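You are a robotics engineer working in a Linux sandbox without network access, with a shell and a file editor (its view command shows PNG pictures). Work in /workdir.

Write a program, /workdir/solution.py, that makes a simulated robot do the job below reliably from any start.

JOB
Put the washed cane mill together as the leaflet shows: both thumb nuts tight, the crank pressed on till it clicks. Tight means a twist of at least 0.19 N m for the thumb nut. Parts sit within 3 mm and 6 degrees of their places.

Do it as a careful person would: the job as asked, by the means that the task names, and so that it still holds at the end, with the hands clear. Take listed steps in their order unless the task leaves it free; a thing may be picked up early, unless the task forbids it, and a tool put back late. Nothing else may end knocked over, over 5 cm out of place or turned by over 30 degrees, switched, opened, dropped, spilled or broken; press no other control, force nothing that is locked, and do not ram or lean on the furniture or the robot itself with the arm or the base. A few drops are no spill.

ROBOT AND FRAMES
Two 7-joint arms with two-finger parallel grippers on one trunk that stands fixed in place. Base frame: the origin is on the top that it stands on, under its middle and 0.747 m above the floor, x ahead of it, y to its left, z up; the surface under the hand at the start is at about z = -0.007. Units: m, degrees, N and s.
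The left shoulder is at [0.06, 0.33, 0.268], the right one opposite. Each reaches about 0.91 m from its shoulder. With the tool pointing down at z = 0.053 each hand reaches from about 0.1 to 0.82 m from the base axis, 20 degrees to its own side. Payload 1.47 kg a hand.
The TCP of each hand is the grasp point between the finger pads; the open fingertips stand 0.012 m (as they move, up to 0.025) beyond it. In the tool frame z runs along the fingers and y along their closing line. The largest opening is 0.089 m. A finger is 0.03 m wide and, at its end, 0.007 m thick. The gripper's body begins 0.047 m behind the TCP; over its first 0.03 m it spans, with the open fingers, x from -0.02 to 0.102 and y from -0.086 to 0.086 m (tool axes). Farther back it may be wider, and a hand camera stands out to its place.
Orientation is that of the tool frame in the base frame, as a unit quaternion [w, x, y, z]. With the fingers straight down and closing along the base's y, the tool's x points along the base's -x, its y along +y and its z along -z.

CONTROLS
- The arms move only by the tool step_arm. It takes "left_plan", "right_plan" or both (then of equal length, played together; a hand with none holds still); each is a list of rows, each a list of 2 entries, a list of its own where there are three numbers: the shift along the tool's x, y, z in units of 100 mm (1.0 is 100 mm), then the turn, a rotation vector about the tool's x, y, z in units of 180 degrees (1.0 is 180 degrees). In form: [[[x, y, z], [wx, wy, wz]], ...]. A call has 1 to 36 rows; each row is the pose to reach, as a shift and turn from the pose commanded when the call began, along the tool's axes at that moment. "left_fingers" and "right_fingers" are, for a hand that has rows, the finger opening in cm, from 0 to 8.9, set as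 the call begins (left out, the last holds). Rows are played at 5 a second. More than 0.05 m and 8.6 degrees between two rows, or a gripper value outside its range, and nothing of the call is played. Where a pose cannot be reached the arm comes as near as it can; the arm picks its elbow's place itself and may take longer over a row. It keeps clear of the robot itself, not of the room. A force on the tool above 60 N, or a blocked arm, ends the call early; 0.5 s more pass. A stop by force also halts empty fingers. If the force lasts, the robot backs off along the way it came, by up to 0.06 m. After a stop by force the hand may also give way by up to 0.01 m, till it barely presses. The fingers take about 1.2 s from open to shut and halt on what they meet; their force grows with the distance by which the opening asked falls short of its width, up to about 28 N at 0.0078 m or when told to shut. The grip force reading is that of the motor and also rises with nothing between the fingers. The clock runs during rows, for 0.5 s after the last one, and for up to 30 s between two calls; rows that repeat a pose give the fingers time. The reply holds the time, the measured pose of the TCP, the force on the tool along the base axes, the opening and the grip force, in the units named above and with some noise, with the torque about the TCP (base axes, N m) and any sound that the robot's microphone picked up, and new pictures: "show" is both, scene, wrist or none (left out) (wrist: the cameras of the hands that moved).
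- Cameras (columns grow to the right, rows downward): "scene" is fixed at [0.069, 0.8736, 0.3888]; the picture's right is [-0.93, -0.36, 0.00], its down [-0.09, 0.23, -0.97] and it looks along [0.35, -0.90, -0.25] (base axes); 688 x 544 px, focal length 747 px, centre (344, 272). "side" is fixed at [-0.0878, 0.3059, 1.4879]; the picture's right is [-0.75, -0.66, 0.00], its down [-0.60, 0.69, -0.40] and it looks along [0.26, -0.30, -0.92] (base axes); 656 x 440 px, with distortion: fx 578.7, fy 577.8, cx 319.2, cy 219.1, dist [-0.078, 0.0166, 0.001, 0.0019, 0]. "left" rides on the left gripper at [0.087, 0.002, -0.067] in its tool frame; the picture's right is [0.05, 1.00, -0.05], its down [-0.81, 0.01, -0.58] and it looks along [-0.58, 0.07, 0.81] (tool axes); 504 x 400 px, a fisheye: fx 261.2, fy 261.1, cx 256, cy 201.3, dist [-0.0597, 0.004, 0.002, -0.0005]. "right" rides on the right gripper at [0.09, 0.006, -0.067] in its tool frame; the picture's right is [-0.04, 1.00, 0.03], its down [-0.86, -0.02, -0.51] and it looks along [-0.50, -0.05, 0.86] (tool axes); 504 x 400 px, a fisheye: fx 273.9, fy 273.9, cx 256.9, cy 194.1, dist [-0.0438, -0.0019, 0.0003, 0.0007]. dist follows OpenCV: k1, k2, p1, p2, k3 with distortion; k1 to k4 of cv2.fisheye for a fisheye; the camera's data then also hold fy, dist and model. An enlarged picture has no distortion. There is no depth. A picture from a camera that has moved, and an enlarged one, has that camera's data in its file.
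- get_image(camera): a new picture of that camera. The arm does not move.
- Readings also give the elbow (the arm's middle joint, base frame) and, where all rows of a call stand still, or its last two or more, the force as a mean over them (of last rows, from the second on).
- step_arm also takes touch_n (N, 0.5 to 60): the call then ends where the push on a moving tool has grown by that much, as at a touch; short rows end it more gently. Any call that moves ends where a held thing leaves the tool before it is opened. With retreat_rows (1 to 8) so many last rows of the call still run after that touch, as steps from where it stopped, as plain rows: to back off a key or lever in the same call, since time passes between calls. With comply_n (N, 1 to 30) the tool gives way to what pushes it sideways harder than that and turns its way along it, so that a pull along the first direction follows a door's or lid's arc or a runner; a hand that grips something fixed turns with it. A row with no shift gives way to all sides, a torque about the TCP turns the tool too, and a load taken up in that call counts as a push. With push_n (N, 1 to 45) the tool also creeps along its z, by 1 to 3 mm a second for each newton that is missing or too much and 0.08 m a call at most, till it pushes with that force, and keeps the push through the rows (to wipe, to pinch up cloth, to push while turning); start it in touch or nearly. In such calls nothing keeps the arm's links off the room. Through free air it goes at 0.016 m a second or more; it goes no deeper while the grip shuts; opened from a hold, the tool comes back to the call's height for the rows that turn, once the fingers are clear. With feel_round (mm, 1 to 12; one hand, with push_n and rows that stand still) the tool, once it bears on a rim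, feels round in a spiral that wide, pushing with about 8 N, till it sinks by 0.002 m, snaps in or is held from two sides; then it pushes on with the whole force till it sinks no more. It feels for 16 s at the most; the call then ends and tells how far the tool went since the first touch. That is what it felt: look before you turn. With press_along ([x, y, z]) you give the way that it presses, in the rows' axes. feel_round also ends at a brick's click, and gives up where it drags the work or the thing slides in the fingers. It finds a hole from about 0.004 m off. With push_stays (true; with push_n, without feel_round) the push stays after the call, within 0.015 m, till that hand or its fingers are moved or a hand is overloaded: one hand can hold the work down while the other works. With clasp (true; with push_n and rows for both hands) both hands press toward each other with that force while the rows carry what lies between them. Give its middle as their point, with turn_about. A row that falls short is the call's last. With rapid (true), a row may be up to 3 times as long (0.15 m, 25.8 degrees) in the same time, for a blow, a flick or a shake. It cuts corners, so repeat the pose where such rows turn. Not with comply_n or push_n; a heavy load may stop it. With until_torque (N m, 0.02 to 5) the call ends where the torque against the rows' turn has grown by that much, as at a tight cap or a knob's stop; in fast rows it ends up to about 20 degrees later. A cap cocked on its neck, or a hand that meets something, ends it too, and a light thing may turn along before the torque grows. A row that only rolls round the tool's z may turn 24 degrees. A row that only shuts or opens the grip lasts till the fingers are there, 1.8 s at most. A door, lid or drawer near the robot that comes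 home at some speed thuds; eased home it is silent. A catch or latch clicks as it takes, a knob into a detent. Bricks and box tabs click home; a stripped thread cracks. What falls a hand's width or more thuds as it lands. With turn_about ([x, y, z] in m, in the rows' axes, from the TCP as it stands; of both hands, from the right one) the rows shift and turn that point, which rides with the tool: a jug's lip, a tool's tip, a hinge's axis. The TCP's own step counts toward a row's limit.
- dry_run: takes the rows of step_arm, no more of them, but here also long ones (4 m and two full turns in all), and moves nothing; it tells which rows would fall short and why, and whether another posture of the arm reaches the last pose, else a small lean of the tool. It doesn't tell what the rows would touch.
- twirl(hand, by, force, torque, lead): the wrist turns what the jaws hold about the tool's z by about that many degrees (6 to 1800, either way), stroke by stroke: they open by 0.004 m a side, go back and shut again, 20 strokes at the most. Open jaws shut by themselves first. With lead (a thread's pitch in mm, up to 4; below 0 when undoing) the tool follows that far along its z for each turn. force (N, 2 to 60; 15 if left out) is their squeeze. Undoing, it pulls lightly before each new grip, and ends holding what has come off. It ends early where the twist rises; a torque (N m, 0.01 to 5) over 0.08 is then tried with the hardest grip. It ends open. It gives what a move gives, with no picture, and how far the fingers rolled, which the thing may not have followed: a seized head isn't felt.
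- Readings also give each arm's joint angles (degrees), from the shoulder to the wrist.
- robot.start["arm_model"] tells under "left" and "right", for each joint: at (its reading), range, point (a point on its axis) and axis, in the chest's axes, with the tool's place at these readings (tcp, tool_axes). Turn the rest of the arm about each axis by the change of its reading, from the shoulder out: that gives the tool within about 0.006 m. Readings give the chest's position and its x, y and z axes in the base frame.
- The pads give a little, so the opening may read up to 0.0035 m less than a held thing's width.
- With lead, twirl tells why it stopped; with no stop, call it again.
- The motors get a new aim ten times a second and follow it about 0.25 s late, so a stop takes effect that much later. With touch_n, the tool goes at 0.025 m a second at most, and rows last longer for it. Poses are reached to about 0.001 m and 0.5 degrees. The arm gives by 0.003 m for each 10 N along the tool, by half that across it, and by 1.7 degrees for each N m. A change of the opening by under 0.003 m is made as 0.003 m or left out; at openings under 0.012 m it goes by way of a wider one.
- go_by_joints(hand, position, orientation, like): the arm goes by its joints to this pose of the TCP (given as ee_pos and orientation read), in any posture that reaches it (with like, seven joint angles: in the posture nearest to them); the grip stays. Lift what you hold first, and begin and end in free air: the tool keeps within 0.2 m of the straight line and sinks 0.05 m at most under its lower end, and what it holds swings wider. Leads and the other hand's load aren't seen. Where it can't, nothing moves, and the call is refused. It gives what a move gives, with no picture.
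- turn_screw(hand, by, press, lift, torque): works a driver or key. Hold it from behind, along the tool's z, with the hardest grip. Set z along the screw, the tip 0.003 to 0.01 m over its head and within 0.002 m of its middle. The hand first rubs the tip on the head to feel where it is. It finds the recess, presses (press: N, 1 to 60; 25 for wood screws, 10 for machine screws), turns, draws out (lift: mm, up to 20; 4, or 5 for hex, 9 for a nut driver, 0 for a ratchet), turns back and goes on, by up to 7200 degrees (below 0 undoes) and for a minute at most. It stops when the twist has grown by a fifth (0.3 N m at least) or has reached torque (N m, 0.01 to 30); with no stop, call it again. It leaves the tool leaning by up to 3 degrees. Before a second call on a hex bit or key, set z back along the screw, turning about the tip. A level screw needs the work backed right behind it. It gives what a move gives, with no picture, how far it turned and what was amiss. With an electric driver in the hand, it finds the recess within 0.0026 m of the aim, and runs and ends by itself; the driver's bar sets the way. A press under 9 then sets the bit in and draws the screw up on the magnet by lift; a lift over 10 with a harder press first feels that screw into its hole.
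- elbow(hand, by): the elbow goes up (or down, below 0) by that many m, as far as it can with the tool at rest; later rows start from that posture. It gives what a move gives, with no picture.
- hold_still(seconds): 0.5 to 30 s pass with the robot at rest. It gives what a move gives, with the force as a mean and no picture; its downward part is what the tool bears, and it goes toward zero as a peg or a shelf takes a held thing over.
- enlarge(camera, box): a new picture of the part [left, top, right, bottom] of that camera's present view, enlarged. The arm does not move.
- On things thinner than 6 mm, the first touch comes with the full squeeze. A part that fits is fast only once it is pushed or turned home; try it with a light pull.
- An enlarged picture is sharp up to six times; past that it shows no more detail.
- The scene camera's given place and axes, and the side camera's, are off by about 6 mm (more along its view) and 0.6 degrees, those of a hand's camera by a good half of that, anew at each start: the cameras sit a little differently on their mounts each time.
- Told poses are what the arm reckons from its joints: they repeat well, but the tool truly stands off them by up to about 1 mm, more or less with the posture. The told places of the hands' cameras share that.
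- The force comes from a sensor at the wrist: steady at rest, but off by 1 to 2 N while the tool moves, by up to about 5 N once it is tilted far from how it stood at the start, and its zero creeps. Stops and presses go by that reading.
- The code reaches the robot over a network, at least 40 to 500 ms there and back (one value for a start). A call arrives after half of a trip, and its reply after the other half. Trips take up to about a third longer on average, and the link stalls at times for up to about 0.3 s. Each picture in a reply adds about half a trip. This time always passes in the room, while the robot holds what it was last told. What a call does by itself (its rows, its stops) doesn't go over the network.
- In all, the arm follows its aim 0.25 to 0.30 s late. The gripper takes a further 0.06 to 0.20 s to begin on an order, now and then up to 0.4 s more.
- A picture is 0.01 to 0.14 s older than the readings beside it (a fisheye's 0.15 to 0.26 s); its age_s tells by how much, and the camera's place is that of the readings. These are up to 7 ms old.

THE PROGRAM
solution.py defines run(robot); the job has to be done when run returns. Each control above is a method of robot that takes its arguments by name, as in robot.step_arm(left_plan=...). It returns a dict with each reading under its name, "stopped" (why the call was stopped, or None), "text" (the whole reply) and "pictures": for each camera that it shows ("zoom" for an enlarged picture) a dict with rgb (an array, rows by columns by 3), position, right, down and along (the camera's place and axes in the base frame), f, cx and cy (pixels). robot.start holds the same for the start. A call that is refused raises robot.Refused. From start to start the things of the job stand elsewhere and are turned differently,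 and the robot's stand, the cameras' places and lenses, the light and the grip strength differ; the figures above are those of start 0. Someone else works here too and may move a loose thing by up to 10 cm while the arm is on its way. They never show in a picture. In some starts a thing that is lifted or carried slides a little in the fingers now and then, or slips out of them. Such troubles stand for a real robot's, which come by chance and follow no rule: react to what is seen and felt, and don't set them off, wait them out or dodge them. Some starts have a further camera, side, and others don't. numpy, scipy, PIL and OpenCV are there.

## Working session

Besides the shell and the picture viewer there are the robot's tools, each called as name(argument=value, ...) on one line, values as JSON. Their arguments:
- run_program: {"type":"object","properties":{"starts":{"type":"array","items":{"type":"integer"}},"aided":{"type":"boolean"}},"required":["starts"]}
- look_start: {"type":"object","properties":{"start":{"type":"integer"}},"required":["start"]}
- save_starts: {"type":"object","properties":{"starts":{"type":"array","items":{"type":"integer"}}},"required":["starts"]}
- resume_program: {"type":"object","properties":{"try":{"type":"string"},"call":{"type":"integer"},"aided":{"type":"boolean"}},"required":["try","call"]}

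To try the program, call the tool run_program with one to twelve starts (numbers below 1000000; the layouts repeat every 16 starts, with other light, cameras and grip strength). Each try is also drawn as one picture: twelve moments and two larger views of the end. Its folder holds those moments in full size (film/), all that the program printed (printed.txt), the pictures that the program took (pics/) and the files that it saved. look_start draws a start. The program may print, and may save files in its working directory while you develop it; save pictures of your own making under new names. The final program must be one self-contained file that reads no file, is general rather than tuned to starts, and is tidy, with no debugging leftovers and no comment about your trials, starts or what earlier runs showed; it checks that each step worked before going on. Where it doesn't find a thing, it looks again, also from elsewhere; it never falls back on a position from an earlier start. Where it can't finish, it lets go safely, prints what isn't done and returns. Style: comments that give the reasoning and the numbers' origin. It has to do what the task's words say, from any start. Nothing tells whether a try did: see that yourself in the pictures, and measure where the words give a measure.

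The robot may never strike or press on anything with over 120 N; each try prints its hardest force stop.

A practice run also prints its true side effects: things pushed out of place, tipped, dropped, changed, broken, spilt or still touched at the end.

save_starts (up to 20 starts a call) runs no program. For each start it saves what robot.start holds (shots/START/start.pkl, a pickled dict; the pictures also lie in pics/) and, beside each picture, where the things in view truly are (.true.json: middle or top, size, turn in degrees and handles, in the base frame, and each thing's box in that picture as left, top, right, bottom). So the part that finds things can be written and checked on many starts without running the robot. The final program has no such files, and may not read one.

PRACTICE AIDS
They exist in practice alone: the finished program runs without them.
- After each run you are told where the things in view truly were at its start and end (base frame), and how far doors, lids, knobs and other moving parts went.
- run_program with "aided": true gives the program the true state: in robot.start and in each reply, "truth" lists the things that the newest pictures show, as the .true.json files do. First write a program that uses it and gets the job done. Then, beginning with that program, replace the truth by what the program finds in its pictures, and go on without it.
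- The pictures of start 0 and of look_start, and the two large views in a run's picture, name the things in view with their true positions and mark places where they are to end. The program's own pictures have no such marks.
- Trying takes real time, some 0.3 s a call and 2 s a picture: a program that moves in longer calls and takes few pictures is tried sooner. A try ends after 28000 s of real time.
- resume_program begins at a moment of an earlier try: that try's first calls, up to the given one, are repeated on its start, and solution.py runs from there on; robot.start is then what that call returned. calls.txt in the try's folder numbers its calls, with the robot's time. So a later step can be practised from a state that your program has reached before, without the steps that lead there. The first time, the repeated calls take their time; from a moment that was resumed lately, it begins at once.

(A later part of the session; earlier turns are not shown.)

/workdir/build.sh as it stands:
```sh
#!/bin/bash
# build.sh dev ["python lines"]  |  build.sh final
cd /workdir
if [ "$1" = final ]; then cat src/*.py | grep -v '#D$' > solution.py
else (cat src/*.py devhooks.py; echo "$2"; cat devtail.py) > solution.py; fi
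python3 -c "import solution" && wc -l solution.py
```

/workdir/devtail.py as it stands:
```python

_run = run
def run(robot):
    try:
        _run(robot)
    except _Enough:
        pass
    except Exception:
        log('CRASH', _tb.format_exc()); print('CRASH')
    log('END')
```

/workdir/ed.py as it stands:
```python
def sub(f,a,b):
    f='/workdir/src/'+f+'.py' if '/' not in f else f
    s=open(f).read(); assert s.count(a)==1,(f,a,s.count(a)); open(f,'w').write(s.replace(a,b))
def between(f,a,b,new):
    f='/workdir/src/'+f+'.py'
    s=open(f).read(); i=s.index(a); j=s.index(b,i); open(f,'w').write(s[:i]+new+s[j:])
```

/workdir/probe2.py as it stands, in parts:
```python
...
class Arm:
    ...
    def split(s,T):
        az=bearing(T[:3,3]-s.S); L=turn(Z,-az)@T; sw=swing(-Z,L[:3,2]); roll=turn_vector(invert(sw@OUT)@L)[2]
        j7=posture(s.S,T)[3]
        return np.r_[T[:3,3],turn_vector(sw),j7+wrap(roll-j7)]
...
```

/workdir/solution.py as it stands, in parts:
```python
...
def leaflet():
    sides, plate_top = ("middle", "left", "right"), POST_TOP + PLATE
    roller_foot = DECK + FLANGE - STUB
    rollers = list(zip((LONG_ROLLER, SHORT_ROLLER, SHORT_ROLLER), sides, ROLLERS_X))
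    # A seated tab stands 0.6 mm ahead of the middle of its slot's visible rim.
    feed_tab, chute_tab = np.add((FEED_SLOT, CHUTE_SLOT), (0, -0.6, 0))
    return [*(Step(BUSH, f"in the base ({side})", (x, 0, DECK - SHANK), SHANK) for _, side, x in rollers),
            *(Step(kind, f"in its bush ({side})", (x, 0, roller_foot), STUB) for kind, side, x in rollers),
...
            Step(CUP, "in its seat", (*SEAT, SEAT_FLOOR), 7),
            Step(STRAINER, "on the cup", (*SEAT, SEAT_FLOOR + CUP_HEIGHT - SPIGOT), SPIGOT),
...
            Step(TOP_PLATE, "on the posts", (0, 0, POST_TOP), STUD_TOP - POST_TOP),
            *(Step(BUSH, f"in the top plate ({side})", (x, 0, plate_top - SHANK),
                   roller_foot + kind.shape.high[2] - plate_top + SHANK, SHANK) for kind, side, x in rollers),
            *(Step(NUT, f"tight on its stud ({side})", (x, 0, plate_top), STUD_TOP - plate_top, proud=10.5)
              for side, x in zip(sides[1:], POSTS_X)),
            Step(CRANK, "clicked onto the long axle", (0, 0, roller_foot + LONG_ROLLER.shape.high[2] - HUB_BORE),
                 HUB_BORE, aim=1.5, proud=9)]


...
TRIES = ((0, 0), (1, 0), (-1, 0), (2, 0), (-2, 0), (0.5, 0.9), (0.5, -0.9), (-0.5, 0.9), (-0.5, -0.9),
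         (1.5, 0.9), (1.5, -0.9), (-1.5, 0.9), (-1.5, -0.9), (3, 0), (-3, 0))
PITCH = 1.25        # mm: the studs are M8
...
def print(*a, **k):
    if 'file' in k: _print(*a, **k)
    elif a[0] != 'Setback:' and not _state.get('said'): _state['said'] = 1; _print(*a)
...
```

```bash
cd /workdir && export OPENBLAS_NUM_THREADS=1 && python3 - <<'EOF'
from ed import *
sub('c_parts','stands 0.6 mm ahead','stands 0.8 mm ahead')
sub('c_parts','(0, -0.6, 0))','(0, -0.8, 0))')
sub('j_job','(-1.5, 0.9), (-1.5, -0.9), (3, 0), (-3, 0))','(-1.5, 0.9), (-1.5, -0.9), (3, 0), (-3, 0), (2.5, 0.9), (2.5, -0.9), (-2.5, 0.9), (-2.5, -0.9))')
EOF
./build.sh final && cp solution.py final_v2.py && diff final_v1.py final_v2.py; grep -nE "log\(|pickle|open\(|#D|truth|start ?[0-9]" solution.py | head; python3 -m pyflakes solution.py 2>&1 | head -3; md5sum solution.py
```

```text
2190 solution.py
436a437,438
>     # A seated tab stands 0.8 mm ahead of the middle of its slot's visible rim.
>     feed_tab, chute_tab = np.add((FEED_SLOT, CHUTE_SLOT), (0, -0.8, 0))
439c441
<             Step(FEED_PLATE, "in the wide slot", FEED_SLOT, SLOT_DEPTH, proud=5),
---
>             Step(FEED_PLATE, "in the wide slot", feed_tab, SLOT_DEPTH, proud=5),
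442c444
<             Step(CHUTE, "in the small slot", CHUTE_SLOT, SLOT_DEPTH, proud=5),
---
>             Step(CHUTE, "in the small slot", chute_tab, SLOT_DEPTH, proud=5),
1230c1232,1234
<             tried += [part for part in parts if self.likeness(part, self.showing(part, views), *freedom) > 0.6 * LIKELY]
---
>             matches = [part for part in parts if self.likeness(part, self.showing(part, views), *freedom) > 0.6 * LIKELY]
>             # A fit may drift into something solid, till the few edges that still show match by chance.
>             tried += [part for part in matches if self.showing(part, views, 0.4)]
1395c1399
<         # The camera should have a free line to the part.
---
>         # The camera should have a free line to the part. A small one would be fitted blind, and had better be taken anew.
1397c1401,1402
<         costs[live] += (1 + 2 * stop.final) * np.minimum(-self.scene.room(sight, 0.01, self.bodies, enough=0) / 0.01, 1)
---
>         hidden = np.minimum(-self.scene.room(sight, 0.01, self.bodies, enough=0) / 0.01, 1)
>         costs[live] += hidden * (1 + stop.final * (2 + HOP * (placed.radius < 0.06)))
1672c1677
<          (1.5, 0.9), (1.5, -0.9), (-1.5, 0.9), (-1.5, -0.9), (3, 0), (-3, 0))
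---
>          (1.5, 0.9), (1.5, -0.9), (-1.5, 0.9), (-1.5, -0.9), (3, 0), (-3, 0), (2.5, 0.9), (2.5, -0.9), (-2.5, 0.9), (-2.5, -0.9))
1728c1733,1739
<         self.scene.likeness(part, views, give=(0.004, 0.004, 0.001))
---
>         give = (0.004, 0.004, 0.001)
>         if self.scene.likeness(part, views, give=give) < LIKELY:
>             # Its rim may be propped on the mill's foot or on a board's edge. So small a lean shows only from near by.
>             propped = [Part(part.kind, turn(7 * way * axis, about=middle) @ before, part.size) for axis in (X, Y) for way in (-1, 1)]
>             best = max(propped, key=lambda trial: self.scene.likeness(trial, views, give=give, instead_of=part))
>             if best.likeness > LIKELY:
>                 part.T, part.likeness, part.evidence, part.seen = best.T, best.likeness, best.evidence, best.seen
1848,1849c1859,1860
<             arm.move(shift(0.004 * Z) @ T @ invert(arm.hold))
<             if not arm.feel_down(shift(-0.014 * Z) @ T @ invert(arm.hold), 3):
---
>             early = arm.feel_down(shift(0.004 * Z) @ T @ invert(arm.hold), GENTLY, step=0.002)
>             if not early and not arm.feel_down(shift(-0.014 * Z) @ T @ invert(arm.hold), 3):
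python3.13: No module named pyflakes
f1934fae9d94fb6276156ecd4146e612  solution.py
```

run_program(starts=[305,306,307,308,309,311,313,315,316,317,319,320], aided=false)

```text
start 305: the program ran to its end; ended at 1623 s after 799 calls; force stops 0; side effects: none; picture: runs/046_start305/film.png
truly, at the start (base frame, m): short-axle roller middle [0.089, 0.13, 0.053], turned 12.0 degrees; long-axle roller middle [0.219, 0.014, 0.075], turned -109.0 degrees; short-axle roller middle [0.289, 0.553, 0.053], turned -75.0 degrees; flanged bush middle [0.191, 0.316, 0.006], turned 132.0 degrees; flanged bush middle [0.547, 0.375, 0.006], turned 175.0 degrees; flanged bush middle [0.42, 0.178, 0.006], turned -106.0 degrees; flanged bush middle [0.243, 0.308, 0.006], turned 0.0 degrees; flanged bush middle [0.547, 0.487, 0.006], turned -101.0 degrees; flanged bush middle [0.513, 0.005, 0.006], turned -169.0 degrees; mill top plate middle [0.236, -0.216, 0.017], turned -100.0 degrees; feed plate middle [0.368, -0.256, 0.037], turned -91.0 degrees; juice chute middle [0.32, -0.145, 0.011], turned -81.0 degrees; tasting cup middle [0.105, -0.15, 0.012], turned -45.0 degrees; juice strainer middle [0.434, -0.3, 0.01], turned 173.0 degrees; thumb nut middle [0.229, 0.18, 0.004], turned 131.0 degrees; thumb nut middle [0.3, -0.39, 0.004], turned 163.0 degrees
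truly, at the end (base frame, m): short-axle roller middle [0.334, 0.032, 0.092], turned 25.0 degrees; long-axle roller middle [0.34, 0.085, 0.104], turned -74.0 degrees; short-axle roller middle [0.344, 0.139, 0.092], turned -156.0 degrees; flanged bush middle [0.335, 0.032, 0.136], turned 111.0 degrees; flanged bush middle [0.34, 0.085, 0.042], turned 139.0 degrees; flanged bush middle [0.34, 0.085, 0.136], turned -65.0 degrees; flanged bush middle [0.344, 0.139, 0.136], turned -39.0 degrees; flanged bush middle [0.334, 0.032, 0.042], turned 148.0 degrees; flanged bush middle [0.344, 0.139, 0.042], turned -141.0 degrees; mill top plate middle [0.339, 0.086, 0.132], turned -96.0 degrees; feed plate middle [0.299, 0.116, 0.065], turned 84.0 degrees; juice chute middle [0.268, 0.036, 0.04], turned -96.0 degrees; tasting cup middle [0.233, 0.04, 0.016], turned 32.0 degrees; juice strainer middle [0.233, 0.04, 0.03], turned -70.0 degrees; thumb nut middle [0.35, 0.19, 0.145], turned -33.0 degrees; thumb nut middle [0.329, -0.019, 0.145], turned 93.0 degrees

start 306: the program ran to its end; ended at 1929 s after 964 calls; force stops 0; side effects: none; picture: runs/046_start306/film.png
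truly, at the start (base frame, m): short-axle roller middle [0.458, 0.131, 0.054], turned 17.0 degrees; long-axle roller middle [0.145, 0.492, 0.066], turned 164.0 degrees; short-axle roller middle [0.41, 0.644, 0.025], turned -175.0 degrees; flanged bush middle [0.53, 0.291, 0.007], turned 176.0 degrees; flanged bush middle [0.571, 0.348, 0.007], turned 29.0 degrees; flanged bush middle [0.321, 0.393, 0.013], turned -143.0 degrees; flanged bush middle [0.452, 0.279, 0.007], turned 107.0 degrees; flanged bush middle [0.493, 0.345, 0.007], turned 115.0 degrees; flanged bush middle [0.195, 0.169, 0.007], turned -81.0 degrees; mill top plate middle [0.273, -0.123, 0.018], turned -85.0 degrees; feed plate middle [0.377, -0.21, 0.038], turned -76.0 degrees; juice chute middle [0.183, -0.108, 0.006], turned 123.0 degrees; tasting cup middle [0.459, -0.39, 0.013], turned 72.0 degrees; juice strainer middle [0.347, -0.366, 0.006], turned -2.0 degrees; thumb nut middle [0.384, 0.044, 0.006], turned 167.0 degrees; thumb nut middle [0.431, 0.204, 0.005], turned 84.0 degrees
truly, at the end (base frame, m): short-axle roller middle [0.341, 0.215, 0.094], turned 18.0 degrees; long-axle roller middle [0.338, 0.161, 0.106], turned 91.0 degrees; short-axle roller middle [0.335, 0.106, 0.094], turned -33.0 degrees; flanged bush middle [0.341, 0.215, 0.043], turned -68.0 degrees; flanged bush middle [0.338, 0.16, 0.043], turned 27.0 degrees; flanged bush middle [0.341, 0.215, 0.139], turned -164.0 degrees; flanged bush middle [0.338, 0.161, 0.139], turned 108.0 degrees; flanged bush middle [0.335, 0.106, 0.043], turned 50.0 degrees; flanged bush middle [0.334, 0.106, 0.139], turned -64.0 degrees; mill top plate middle [0.337, 0.16, 0.135], turned -93.0 degrees; feed plate middle [0.295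, 0.191, 0.067], turned 87.0 degrees; juice chute middle [0.267, 0.107, 0.041], turned -93.0 degrees; tasting cup middle [0.232, 0.11, 0.016], turned -95.0 degrees; juice strainer middle [0.232, 0.109, 0.031], turned 159.0 degrees; thumb nut middle [0.331, 0.054, 0.148], turned 7.0 degrees; thumb nut middle [0.343, 0.268, 0.148], turned -21.0 degrees
Setback: the short-axle roller can't be put there as it is held
Setback: the crank slipped out of the fingers

start 307: the program ran to its end; ended at 2050 s after 996 calls; force stops 0; side effects: none; picture: runs/046_start307/film.png
truly, at the start (base frame, m): short-axle roller middle [0.547, 0.215, 0.052], turned -10.0 degrees; long-axle roller middle [0.239, 0.037, 0.067], turned 90.0 degrees; short-axle roller middle [0.447, 0.437, 0.052], turned -29.0 degrees; flanged bush middle [0.164, 0.49, 0.005], turned -30.0 degrees; flanged bush middle [0.525, 0.328, 0.005], turned -123.0 degrees; flanged bush middle [0.266, 0.11, 0.005], turned 33.0 degrees; flanged bush middle [0.359, 0.564, 0.005], turned 12.0 degrees; flanged bush middle [0.24, 0.221, 0.005], turned -148.0 degrees; flanged bush middle [0.169, 0.411, 0.005], turned 164.0 degrees; mill top plate middle [0.286, -0.186, 0.016], turned -85.0 degrees; feed plate middle [0.421, -0.27, 0.036], turned -92.0 degrees; juice chute middle [0.454, 0.034, 0.005], turned -139.0 degrees; tasting cup middle [0.531, 0.111, 0.011], turned 140.0 degrees; juice strainer middle [0.356, -0.295, 0.01], turned -104.0 degrees; thumb nut middle [0.108, -0.148, 0.003], turned 172.0 degrees; thumb nut middle [0.484, -0.146, 0.003], turned -8.0 degrees
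truly, at the end (base frame, m): short-axle roller middle [0.342, 0.151, 0.091], turned -34.0 degrees; long-axle roller middle [0.34, 0.097, 0.103], turned 120.0 degrees; short-axle roller middle [0.338, 0.044, 0.091], turned -85.0 degrees; flanged bush middle [0.338, 0.044, 0.041], turned -35.0 degrees; flanged bush middle [0.34, 0.098, 0.041], turned -137.0 degrees; flanged bush middle [0.34, 0.097, 0.135], turned 150.0 degrees; flanged bush middle [0.343, 0.151, 0.041], turned -81.0 degrees; flanged bush middle [0.338, 0.044, 0.135], turned 118.0 degrees; flanged bush middle [0.342, 0.151, 0.135], turned 18.0 degrees; mill top plate middle [0.34, 0.097, 0.132], turned -92.0 degrees; feed plate middle [0.297, 0.126, 0.064], turned 88.0 degrees; juice chute middle [0.271, 0.044, 0.039], turned -92.0 degrees; tasting cup middle [0.236, 0.045, 0.014], turned 30.0 degrees; juice strainer middle [0.235, 0.044, 0.029], turned 44.0 degrees; thumb nut middle [0.336, -0.008, 0.145], turned 34.0 degrees; thumb nut middle [0.344, 0.203, 0.145], turned -166.0 degrees
Setback: the bush slipped out of the fingers
Setback: the thumb nut isn't where it was seen
Setback: the bush slipped out of the fingers
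Setback: the crank slipped out of the fingers

start 308: the program ran to its end; ended at 1578 s after 776 calls; force stops 0; side effects: none; picture: runs/046_start308/film.png
truly, at the start (base frame, m): short-axle roller middle [0.301, 0.263, 0.049], turned -180.0 degrees; long-axle roller middle [0.181, 0.257, 0.061], turned 127.0 degrees; short-axle roller middle [0.532, 0.645, 0.049], turned -122.0 degrees; flanged bush middle [0.627, 0.253, 0.001], turned 54.0 degrees; flanged bush middle [0.546, 0.292, 0.001], turned 71.0 degrees; flanged bush middle [0.48, 0.201, 0.001], turned 176.0 degrees; flanged bush middle [0.247, 0.52, 0.001], turned -90.0 degrees; flanged bush middle [0.3, 0.653, 0.001], turned -4.0 degrees; flanged bush middle [0.343, 0.452, 0.007], turned -30.0 degrees; mill top plate middle [0.208, -0.101, 0.013], turned -89.0 degrees; feed plate middle [0.376, -0.193, 0.033], turned -99.0 degrees; juice chute middle [0.439, 0.071, 0.001], turned -168.0 degrees; tasting cup middle [0.292, -0.109, 0.013], turned 96.0 degrees; juice strainer middle [0.228, -0.354, 0.001], turned 160.0 degrees; thumb nut middle [0.469, 0.127, -0.001], turned 80.0 degrees; thumb nut middle [0.373, -0.373, -0.001], turned 176.0 degrees
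truly, at the end (base frame, m): short-axle roller middle [0.344, 0.124, 0.089], turned 144.0 degrees; long-axle roller middle [0.358, 0.177, 0.102], turned 147.0 degrees; short-axle roller middle [0.372, 0.23, 0.089], turned 170.0 degrees; flanged bush middle [0.358, 0.177, 0.038], turned 42.0 degrees; flanged bush middle [0.372, 0.23, 0.038], turned 133.0 degrees; flanged bush middle [0.343, 0.124, 0.038], turned 119.0 degrees; flanged bush middle [0.343, 0.124, 0.134], turned -164.0 degrees; flanged bush middle [0.372, 0.23, 0.134], turned -78.0 degrees; flanged bush middle [0.358, 0.177, 0.134], turned -89.0 degrees; mill top plate middle [0.358, 0.177, 0.13], turned -105.0 degrees; feed plate middle [0.322, 0.215, 0.062], turned 75.0 degrees; juice chute middle [0.278, 0.139, 0.036], turned -105.0 degrees; tasting cup middle [0.243, 0.149, 0.011], turned -131.0 degrees; juice strainer middle [0.243, 0.15, 0.026], turned 11.0 degrees; thumb nut middle [0.386, 0.282, 0.144], turned -9.0 degrees; thumb nut middle [0.331, 0.073, 0.144], turned 141.0 degrees

start 309: the program ran to its end; ended at 1823 s after 849 calls; force stops 0; side effects: none; picture: runs/046_start309/film.png
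truly, at the start (base frame, m): short-axle roller middle [0.487, -0.039, 0.049], turned 24.0 degrees; long-axle roller middle [0.111, 0.202, 0.062], turned 25.0 degrees; short-axle roller middle [0.461, 0.068, 0.049], turned 90.0 degrees; flanged bush middle [0.578, 0.008, 0.0], turned 73.0 degrees; flanged bush middle [0.35, 0.18, 0.006], turned -63.0 degrees; flanged bush middle [0.502, 0.294, 0.002], turned 53.0 degrees; flanged bush middle [0.535, 0.365, 0.0], turned -76.0 degrees; flanged bush middle [0.448, 0.368, 0.0], turned -162.0 degrees; flanged bush middle [0.185, 0.008, 0.0], turned 96.0 degrees; mill top plate middle [0.242, -0.338, 0.012], turned -96.0 degrees; feed plate middle [0.361, -0.427, 0.033], turned -100.0 degrees; juice chute middle [0.364, -0.609, 0.0], turned 154.0 degrees; tasting cup middle [0.108, -0.114, 0.006], turned 51.0 degrees; juice strainer middle [0.2, -0.536, 0.0], turned -62.0 degrees; thumb nut middle [0.046, -0.184, -0.002], turned 147.0 degrees; thumb nut middle [0.322, -0.379, 0.004], turned 153.0 degrees
truly, at the end (base frame, m): short-axle roller middle [0.349, -0.003, 0.091], turned 47.0 degrees; long-axle roller middle [0.339, -0.06, 0.103], turned 50.0 degrees; short-axle roller middle [0.329, -0.115, 0.091], turned 72.0 degrees; flanged bush middle [0.349, -0.003, 0.038], turned 109.0 degrees; flanged bush middle [0.329, -0.115, 0.038], turned -119.0 degrees; flanged bush middle [0.329, -0.115, 0.137], turned -160.0 degrees; flanged bush middle [0.339, -0.059, 0.038], turned -70.0 degrees; flanged bush middle [0.348, -0.003, 0.137], turned 100.0 degrees; flanged bush middle [0.339, -0.059, 0.137], turned 95.0 degrees; mill top plate middle [0.339, -0.059, 0.133], turned -100.0 degrees; feed plate middle [0.298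, -0.024, 0.063], turned 80.0 degrees; juice chute middle [0.26, -0.106, 0.036], turned -100.0 degrees; tasting cup middle [0.223, -0.099, 0.01], turned -153.0 degrees; juice strainer middle [0.223, -0.099, 0.026], turned 109.0 degrees; thumb nut middle [0.32, -0.169, 0.147], turned -65.0 degrees; thumb nut middle [0.357, 0.05, 0.147], turned 62.0 degrees

start 311: the program ran to its end; ended at 2663 s after 1391 calls; force stops 0; side effects: none; picture: runs/046_start311/film.png
truly, at the start (base frame, m): short-axle roller middle [0.427, 0.397, 0.054], turned 168.0 degrees; long-axle roller middle [0.196, 0.067, 0.065], turned 28.0 degrees; short-axle roller middle [0.081, 0.449, 0.054], turned 19.0 degrees; flanged bush middle [0.107, 0.202, 0.008], turned -47.0 degrees; flanged bush middle [0.483, 0.215, 0.008], turned -132.0 degrees; flanged bush middle [0.353, 0.094, 0.008], turned -144.0 degrees; flanged bush middle [0.5, 0.12, 0.008], turned 164.0 degrees; flanged bush middle [0.207, 0.14, 0.008], turned 4.0 degrees; flanged bush middle [0.289, 0.235, 0.013], turned 102.0 degrees; mill top plate middle [0.193, -0.287, 0.019], turned -99.0 degrees; feed plate middle [0.311, -0.358, 0.038], turned -97.0 degrees; juice chute middle [0.268, -0.31, 0.013], turned 69.0 degrees; tasting cup middle [0.315, -0.23, 0.019], turned 161.0 degrees; juice strainer middle [0.379, -0.38, 0.011], turned -150.0 degrees; thumb nut middle [0.174, -0.126, 0.006], turned 65.0 degrees; thumb nut middle [0.117, 0.021, 0.006], turned -19.0 degrees
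truly, at the end (base frame, m): short-axle roller middle [0.277, -0.051, 0.093], turned 43.0 degrees; long-axle roller middle [0.283, 0.001, 0.104], turned 34.0 degrees; short-axle roller middle [0.289, 0.054, 0.093], turned -85.0 degrees; flanged bush middle [0.277, -0.051, 0.136], turned 20.0 degrees; flanged bush middle [0.283, 0.002, 0.043], turned -153.0 degrees; flanged bush middle [0.288, 0.054, 0.136], turned -166.0 degrees; flanged bush middle [0.289, 0.054, 0.043], turned 129.0 degrees; flanged bush middle [0.283, 0.001, 0.136], turned 39.0 degrees; flanged bush middle [0.277, -0.051, 0.043], turned 141.0 degrees; mill top plate middle [0.282, 0.002, 0.132], turned -96.0 degrees; feed plate middle [0.243, 0.032, 0.066], turned 84.0 degrees; juice chute middle [0.211, -0.046, 0.041], turned -96.0 degrees; tasting cup middle [0.177, -0.042, 0.017], turned 91.0 degrees; juice strainer middle [0.177, -0.043, 0.031], turned 51.0 degrees; thumb nut middle [0.271, -0.102, 0.145], turned 136.0 degrees; thumb nut middle [0.294, 0.105, 0.145], turned 78.0 degrees
Setback: the short-axle roller slipped out of the fingers
Setback: the feed plate isn't where it was seen
Setback: the feed plate looks different from near by
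Setback: the strainer slipped out of the fingers
Setback: the chute lies otherwise than it seemed
Setback: the chute slipped out of the fingers
Setback: the chute slipped out of the fingers
Setback: the chute can't be put there as it is held
Setback: the chute isn't where it was seen
Setback: the chute slipped out of the fingers
Setback: the chute hung lower in the fingers than it seemed
Setback: the crank isn't where it was seen
Setback: the crank slipped out of the fingers

start 313: the program ran to its end; ended at 1767 s after 851 calls; force stops 0; side effects: none; picture: runs/046_start313/film.png
truly, at the start (base frame, m): short-axle roller middle [0.285, 0.459, 0.032], turned 83.0 degrees; long-axle roller middle [0.514, 0.17, 0.068], turned 180.0 degrees; short-axle roller middle [0.295, 0.278, 0.056], turned -93.0 degrees; flanged bush middle [0.203, 0.192, 0.009], turned 8.0 degrees; flanged bush middle [0.115, 0.448, 0.009], turned -73.0 degrees; flanged bush middle [0.218, 0.129, 0.009], turned -96.0 degrees; flanged bush middle [0.231, 0.538, 0.009], turned 170.0 degrees; flanged bush middle [0.366, 0.614, 0.009], turned 173.0 degrees; flanged bush middle [0.194, 0.259, 0.009], turned -7.0 degrees; mill top plate middle [0.251, -0.187, 0.02], turned -93.0 degrees; feed plate middle [0.39, -0.238, 0.04], turned -77.0 degrees; juice chute middle [0.45, -0.253, 0.011], turned -45.0 degrees; tasting cup middle [0.342, -0.426, 0.015], turned 84.0 degrees; juice strainer middle [0.341, -0.138, 0.014], turned 45.0 degrees; thumb nut middle [0.467, -0.392, 0.007], turned -70.0 degrees; thumb nut middle [0.423, 0.001, 0.007], turned -143.0 degrees
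truly, at the end (base frame, m): short-axle roller middle [0.33, 0.063, 0.096], turned 74.0 degrees; long-axle roller middle [0.331, 0.116, 0.108], turned 168.0 degrees; short-axle roller middle [0.333, 0.17, 0.096], turned -106.0 degrees; flanged bush middle [0.331, 0.116, 0.14], turned 42.0 degrees; flanged bush middle [0.33, 0.063, 0.14], turned -152.0 degrees; flanged bush middle [0.333, 0.17, 0.045], turned -64.0 degrees; flanged bush middle [0.33, 0.062, 0.045], turned 66.0 degrees; flanged bush middle [0.331, 0.116, 0.045], turned 127.0 degrees; flanged bush middle [0.332, 0.171, 0.14], turned -57.0 degrees; mill top plate middle [0.331, 0.117, 0.136], turned -92.0 degrees; feed plate middle [0.288, 0.144, 0.069], turned 89.0 degrees; juice chute middle [0.263, 0.061, 0.043], turned -91.0 degrees; tasting cup middle [0.227, 0.063, 0.019], turned -113.0 degrees; juice strainer middle [0.227, 0.062, 0.033], turned 163.0 degrees; thumb nut middle [0.328, 0.01, 0.15], turned -96.0 degrees; thumb nut middle [0.334, 0.223, 0.15], turned 104.0 degrees
Setback: the bush isn't where it was seen

start 315: the program ran to its end; ended at 2424 s after 1152 calls; force stops 0; side effects: none; picture: runs/046_start315/film.png
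truly, at the start (base frame, m): short-axle roller middle [0.529, -0.226, 0.058], turned 112.0 degrees; long-axle roller middle [0.366, 0.244, 0.071], turned -142.0 degrees; short-axle roller middle [0.511, 0.135, 0.028], turned -91.0 degrees; flanged bush middle [0.099, 0.076, 0.01], turned -19.0 degrees; flanged bush middle [0.119, -0.238, 0.01], turned 124.0 degrees; flanged bush middle [0.447, -0.088, 0.01], turned -24.0 degrees; flanged bush middle [0.461, 0.031, 0.01], turned -155.0 degrees; flanged bush middle [0.1, 0.003, 0.01], turned 113.0 degrees; flanged bush middle [0.224, -0.042, 0.015], turned -26.0 degrees; mill top plate middle [0.227, -0.506, 0.021], turned -95.0 degrees; feed plate middle [0.357, -0.592, 0.042], turned -94.0 degrees; juice chute middle [0.395, -0.759, 0.009], turned 22.0 degrees; tasting cup middle [0.063, -0.516, 0.015], turned 145.0 degrees; juice strainer middle [0.289, -0.573, 0.015], turned -9.0 degrees; thumb nut middle [0.368, -0.188, 0.009], turned 158.0 degrees; thumb nut middle [0.438, -0.331, 0.008], turned 165.0 degrees
truly, at the end (base frame, m): short-axle roller middle [0.308, -0.273, 0.1], turned 116.0 degrees; long-axle roller middle [0.312, -0.218, 0.112], turned 171.0 degrees; short-axle roller middle [0.316, -0.161, 0.1], turned 142.0 degrees; flanged bush middle [0.312, -0.218, 0.146], turned -40.0 degrees; flanged bush middle [0.308, -0.273, 0.146], turned 113.0 degrees; flanged bush middle [0.316, -0.161, 0.047], turned 44.0 degrees; flanged bush middle [0.312, -0.218, 0.047], turned -159.0 degrees; flanged bush middle [0.316, -0.16, 0.146], turned 109.0 degrees; flanged bush middle [0.308, -0.273, 0.047], turned -44.0 degrees; mill top plate middle [0.311, -0.217, 0.142], turned 86.0 degrees; feed plate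 middle [0.268, -0.186, 0.072], turned 86.0 degrees; juice chute middle [0.238, -0.271, 0.045], turned -94.0 degrees; tasting cup middle [0.201, -0.269, 0.019], turned -49.0 degrees; juice strainer middle [0.201, -0.269, 0.035], turned -149.0 degrees; thumb nut middle [0.304, -0.328, 0.156], turned 18.0 degrees; thumb nut middle [0.319, -0.107, 0.156], turned 56.0 degrees
Setback: the short-axle roller slipped out of the fingers
Setback: the strainer isn't where it was seen
Setback: the crank can't be put there as it is held

start 316: the program ran to its end; ended at 2152 s after 891 calls; force stops 0; side effects: none; picture: runs/046_start316/film.png
truly, at the start (base frame, m): short-axle roller middle [0.278, 0.262, 0.032], turned -99.0 degrees; long-axle roller middle [0.195, 0.05, 0.068], turned 108.0 degrees; short-axle roller middle [0.539, 0.294, 0.056], turned -80.0 degrees; flanged bush middle [0.327, 0.2, 0.014], turned -4.0 degrees; flanged bush middle [0.422, 0.46, 0.009], turned 41.0 degrees; flanged bush middle [0.16, -0.114, 0.009], turned -158.0 degrees; flanged bush middle [0.224, 0.437, 0.009], turned -54.0 degrees; flanged bush middle [0.293, 0.147, 0.009], turned 36.0 degrees; flanged bush middle [0.517, 0.035, 0.009], turned -44.0 degrees; mill top plate middle [0.262, -0.306, 0.02], turned -91.0 degrees; feed plate middle [0.382, -0.356, 0.04], turned -88.0 degrees; juice chute middle [0.459, -0.298, 0.01], turned -51.0 degrees; tasting cup middle [0.144, -0.216, 0.014], turned 97.0 degrees; juice strainer middle [0.423, -0.535, 0.008], turned -65.0 degrees; thumb nut middle [0.391, -0.259, 0.012], turned 142.0 degrees; thumb nut middle [0.496, -0.182, 0.007], turned 53.0 degrees
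truly, at the end (base frame, m): short-axle roller middle [0.33, -0.058, 0.097], turned 162.0 degrees; long-axle roller middle [0.331, -0.003, 0.109], turned 132.0 degrees; short-axle roller middle [0.332, 0.052, 0.097], turned -122.0 degrees; flanged bush middle [0.331, -0.003, 0.142], turned 46.0 degrees; flanged bush middle [0.331, -0.003, 0.045], turned 25.0 degrees; flanged bush middle [0.331, -0.058, 0.045], turned -163.0 degrees; flanged bush middle [0.332, 0.052, 0.142], turned -128.0 degrees; flanged bush middle [0.33, -0.058, 0.142], turned 67.0 degrees; flanged bush middle [0.332, 0.052, 0.045], turned -34.0 degrees; mill top plate middle [0.33, -0.003, 0.138], turned -91.0 degrees; feed plate middle [0.287, 0.025, 0.069], turned 89.0 degrees; juice chute middle [0.262, -0.059, 0.043], turned -91.0 degrees; tasting cup middle [0.226, -0.058, 0.018], turned -152.0 degrees; juice strainer middle [0.226, -0.058, 0.033], turned 24.0 degrees; thumb nut middle [0.329, -0.111, 0.151], turned -29.0 degrees; thumb nut middle [0.333, 0.106, 0.151], turned -40.0 degrees
Setback: the bush isn't where it was seen
Setback: there is less room round the bush than it seemed
Setback: the chute lies otherwise than it seemed

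start 317: the program ran to its end; ended at 2230 s after 1016 calls; force stops 0; side effects: none; picture: runs/046_start317/film.png
truly, at the start (base frame, m): short-axle roller middle [0.624, 0.317, 0.053], turned 160.0 degrees; long-axle roller middle [0.164, 0.494, 0.064], turned 104.0 degrees; short-axle roller middle [0.361, 0.594, 0.053], turned 118.0 degrees; flanged bush middle [0.097, 0.164, 0.007], turned 55.0 degrees; flanged bush middle [0.266, 0.262, 0.01], turned 127.0 degrees; flanged bush middle [0.469, 0.157, 0.007], turned 52.0 degrees; flanged bush middle [0.329, 0.336, 0.012], turned -93.0 degrees; flanged bush middle [0.57, 0.513, 0.007], turned -10.0 degrees; flanged bush middle [0.242, 0.199, 0.007], turned 130.0 degrees; mill top plate middle [0.259, -0.222, 0.018], turned -115.0 degrees; feed plate middle [0.433, -0.26, 0.037], turned -105.0 degrees; juice chute middle [0.167, -0.173, 0.006], turned -171.0 degrees; tasting cup middle [0.444, -0.419, 0.012], turned -89.0 degrees; juice strainer middle [0.324, -0.364, 0.009], turned -165.0 degrees; thumb nut middle [0.229, -0.004, 0.005], turned -33.0 degrees; thumb nut middle [0.353, -0.074, 0.007], turned 20.0 degrees
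truly, at the end (base frame, m): short-axle roller middle [0.373, 0.143, 0.092], turned 133.0 degrees; long-axle roller middle [0.367, 0.09, 0.103], turned 22.0 degrees; short-axle roller middle [0.36, 0.039, 0.092], turned 30.0 degrees; flanged bush middle [0.373, 0.143, 0.135], turned 101.0 degrees; flanged bush middle [0.36, 0.039, 0.135], turned 114.0 degrees; flanged bush middle [0.373, 0.143, 0.042], turned -27.0 degrees; flanged bush middle [0.361, 0.039, 0.042], turned 141.0 degrees; flanged bush middle [0.367, 0.091, 0.042], turned -61.0 degrees; flanged bush middle [0.367, 0.09, 0.135], turned -169.0 degrees; mill top plate middle [0.367, 0.091, 0.131], turned 83.0 degrees; feed plate middle [0.327, 0.122, 0.065], turned 83.0 degrees; juice chute middle [0.295, 0.044, 0.04], turned -97.0 degrees; tasting cup middle [0.261, 0.048, 0.016], turned 65.0 degrees; juice strainer middle [0.261, 0.048, 0.03], turned 60.0 degrees; thumb nut middle [0.379, 0.194, 0.144], turned 42.0 degrees; thumb nut middle [0.355, -0.012, 0.144], turned 148.0 degrees
Setback: the chute lies otherwise than it seemed
Setback: the chute slipped out of the fingers
Setback: the thumb nut can't be put there as it is held

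start 319: the program ran to its end; ended at 2244 s after 1049 calls; force stops 0; side effects: none; picture: runs/046_start319/film.png
truly, at the start (base frame, m): short-axle roller middle [0.306, 0.056, 0.057], turned -76.0 degrees; long-axle roller middle [0.091, -0.085, 0.063], turned -136.0 degrees; short-axle roller middle [0.389, -0.145, 0.051], turned -74.0 degrees; flanged bush middle [0.347, 0.279, 0.003], turned -114.0 degrees; flanged bush middle [0.192, -0.152, 0.003], turned 37.0 degrees; flanged bush middle [0.232, -0.093, 0.003], turned -76.0 degrees; flanged bush middle [0.086, 0.066, 0.003], turned 59.0 degrees; flanged bush middle [0.086, 0.0, 0.003], turned -5.0 degrees; flanged bush middle [0.507, -0.166, 0.003], turned 175.0 degrees; mill top plate middle [0.25, -0.494, 0.015], turned -103.0 degrees; feed plate middle [0.387, -0.555, 0.035], turned -83.0 degrees; juice chute middle [0.38, -0.636, 0.013], turned 12.0 degrees; tasting cup middle [0.411, -0.245, 0.009], turned -127.0 degrees; juice strainer middle [0.469, -0.351, 0.002], turned -154.0 degrees; thumb nut middle [0.313, -0.489, 0.007], turned 82.0 degrees; thumb nut middle [0.223, -0.713, 0.001], turned -71.0 degrees
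truly, at the end (base frame, m): short-axle roller middle [0.325, -0.262, 0.092], turned -161.0 degrees; long-axle roller middle [0.325, -0.207, 0.105], turned 173.0 degrees; short-axle roller middle [0.326, -0.15, 0.092], turned -82.0 degrees; flanged bush middle [0.326, -0.15, 0.04], turned -134.0 degrees; flanged bush middle [0.326, -0.15, 0.138], turned 48.0 degrees; flanged bush middle [0.324, -0.262, 0.04], turned -61.0 degrees; flanged bush middle [0.325, -0.206, 0.138], turned 73.0 degrees; flanged bush middle [0.324, -0.262, 0.138], turned 25.0 degrees; flanged bush middle [0.325, -0.206, 0.04], turned 161.0 degrees; mill top plate middle [0.325, -0.206, 0.134], turned 89.0 degrees; feed plate middle [0.28, -0.179, 0.064], turned 89.0 degrees; juice chute middle [0.255, -0.264, 0.038], turned -91.0 degrees; tasting cup middle [0.219, -0.263, 0.013], turned -10.0 degrees; juice strainer middle [0.219, -0.264, 0.028], turned -125.0 degrees; thumb nut middle [0.326, -0.097, 0.147], turned 122.0 degrees; thumb nut middle [0.323, -0.316, 0.147], turned -26.0 degrees
Setback: the short-axle roller isn't where it was seen
Setback: the feed plate looks different from near by

start 320: the program ran to its end; ended at 1680 s after 772 calls; force stops 0; side effects: none; picture: runs/046_start320/film.png
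truly, at the start (base frame, m): short-axle roller middle [0.48, -0.138, 0.051], turned -14.0 degrees; long-axle roller middle [0.346, 0.36, 0.063], turned -150.0 degrees; short-axle roller middle [0.139, -0.002, 0.051], turned -66.0 degrees; flanged bush middle [0.22, -0.025, 0.003], turned -8.0 degrees; flanged bush middle [0.244, -0.084, 0.003], turned -116.0 degrees; flanged bush middle [0.543, -0.065, 0.003], turned 47.0 degrees; flanged bush middle [0.424, -0.05, 0.003], turned -96.0 degrees; flanged bush middle [0.48, 0.319, 0.003], turned 169.0 degrees; flanged bush middle [0.585, 0.104, 0.003], turned 61.0 degrees; mill top plate middle [0.201, -0.431, 0.014], turned -91.0 degrees; feed plate middle [0.333, -0.521, 0.035], turned -94.0 degrees; juice chute middle [0.407, -0.664, 0.002], turned -176.0 degrees; tasting cup middle [0.444, -0.415, 0.008], turned -5.0 degrees; juice strainer middle [0.276, -0.66, 0.002], turned -48.0 degrees; thumb nut middle [0.351, -0.389, 0.006], turned -127.0 degrees; thumb nut middle [0.429, -0.552, 0.001], turned -20.0 degrees
truly, at the end (base frame, m): short-axle roller middle [0.339, -0.083, 0.092], turned -3.0 degrees; long-axle roller middle [0.331, -0.139, 0.104], turned 151.0 degrees; short-axle roller middle [0.322, -0.194, 0.092], turned -157.0 degrees; flanged bush middle [0.339, -0.084, 0.137], turned -33.0 degrees; flanged bush middle [0.339, -0.083, 0.04], turned -66.0 degrees; flanged bush middle [0.331, -0.139, 0.04], turned 36.0 degrees; flanged bush middle [0.321, -0.194, 0.137], turned -76.0 degrees; flanged bush middle [0.331, -0.139, 0.137], turned 114.0 degrees; flanged bush middle [0.322, -0.194, 0.04], turned 21.0 degrees; mill top plate middle [0.33, -0.139, 0.133], turned 80.0 degrees; feed plate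 middle [0.29, -0.104, 0.064], turned 81.0 degrees; juice chute middle [0.253, -0.185, 0.038], turned -99.0 degrees; tasting cup middle [0.217, -0.18, 0.012], turned 179.0 degrees; juice strainer middle [0.217, -0.18, 0.027], turned 93.0 degrees; thumb nut middle [0.313, -0.246, 0.147], turned 40.0 degrees; thumb nut middle [0.348, -0.03, 0.147], turned -150.0 degrees
```

```bash
cd /workdir && python3 - <<'EOF'
import cv2,glob,os,numpy as np
ims=[]
for d in sorted(glob.glob('runs/046_*')):
    fs=sorted(glob.glob(d+'/pics/*_zoom.png'),key=lambda f:int(os.path.basename(f).split('_')[0]))
    for f in (fs[-3],fs[-1]):
        im=cv2.resize(cv2.imread(f),(270,270),interpolation=cv2.INTER_AREA);cv2.putText(im,d[-3:],(3,16),0,0.55,(0,255,255),2);ims.append(im)
cv2.imwrite('v/cranks046.png',np.vstack([np.hstack(ims[i:i+6]) for i in range(0,24,6)]))
print(len(ims))
EOF
grep -l "Not done\|Stopped" runs/046_*/printed.txt; grep -c "slipped" runs/046_*/printed.txt; md5sum solution.py final_v2.py runs/046_start305/solution.py
```

```text
24
runs/046_start305/printed.txt:0
runs/046_start306/printed.txt:1
runs/046_start307/printed.txt:3
runs/046_start308/printed.txt:0
runs/046_start309/printed.txt:0
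runs/046_start311/printed.txt:6
runs/046_start313/printed.txt:0
runs/046_start315/printed.txt:1
runs/046_start316/printed.txt:0
runs/046_start317/printed.txt:1
runs/046_start319/printed.txt:0
runs/046_start320/printed.txt:0
f1934fae9d94fb6276156ecd4146e612  solution.py
f1934fae9d94fb6276156ecd4146e612  final_v2.py
f1934fae9d94fb6276156ecd4146e612  runs/046_start305/solution.py
```

View /workdir/v/cranks046.png

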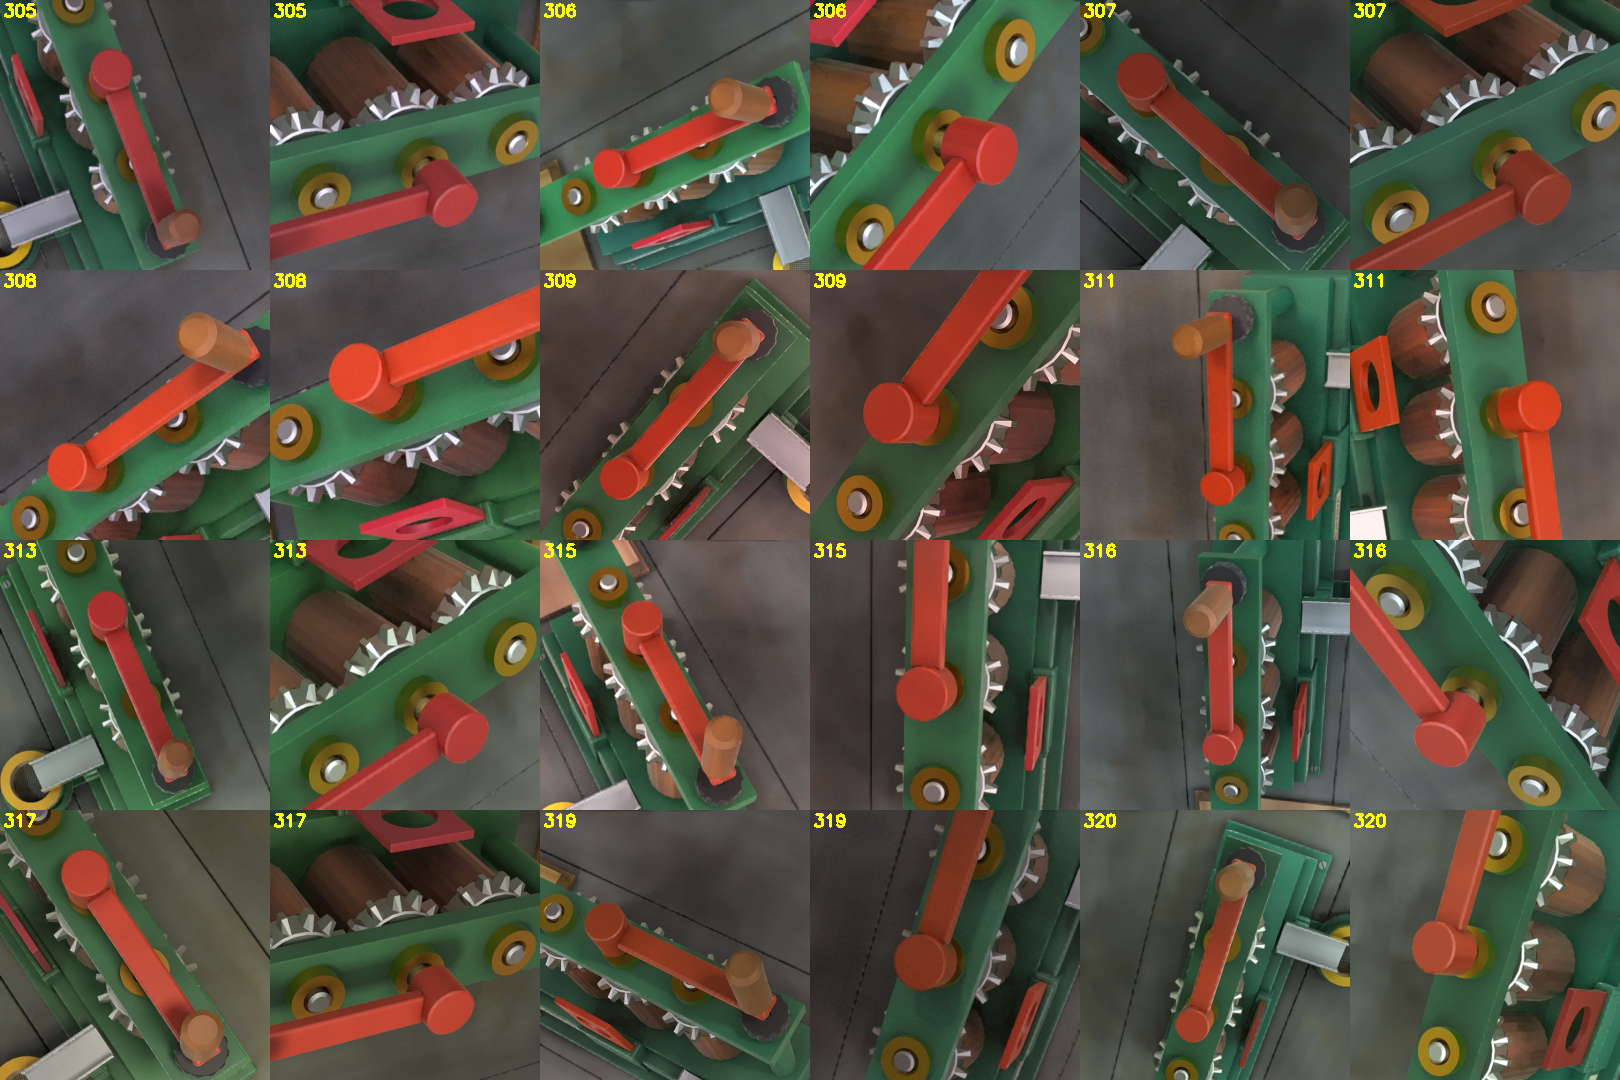

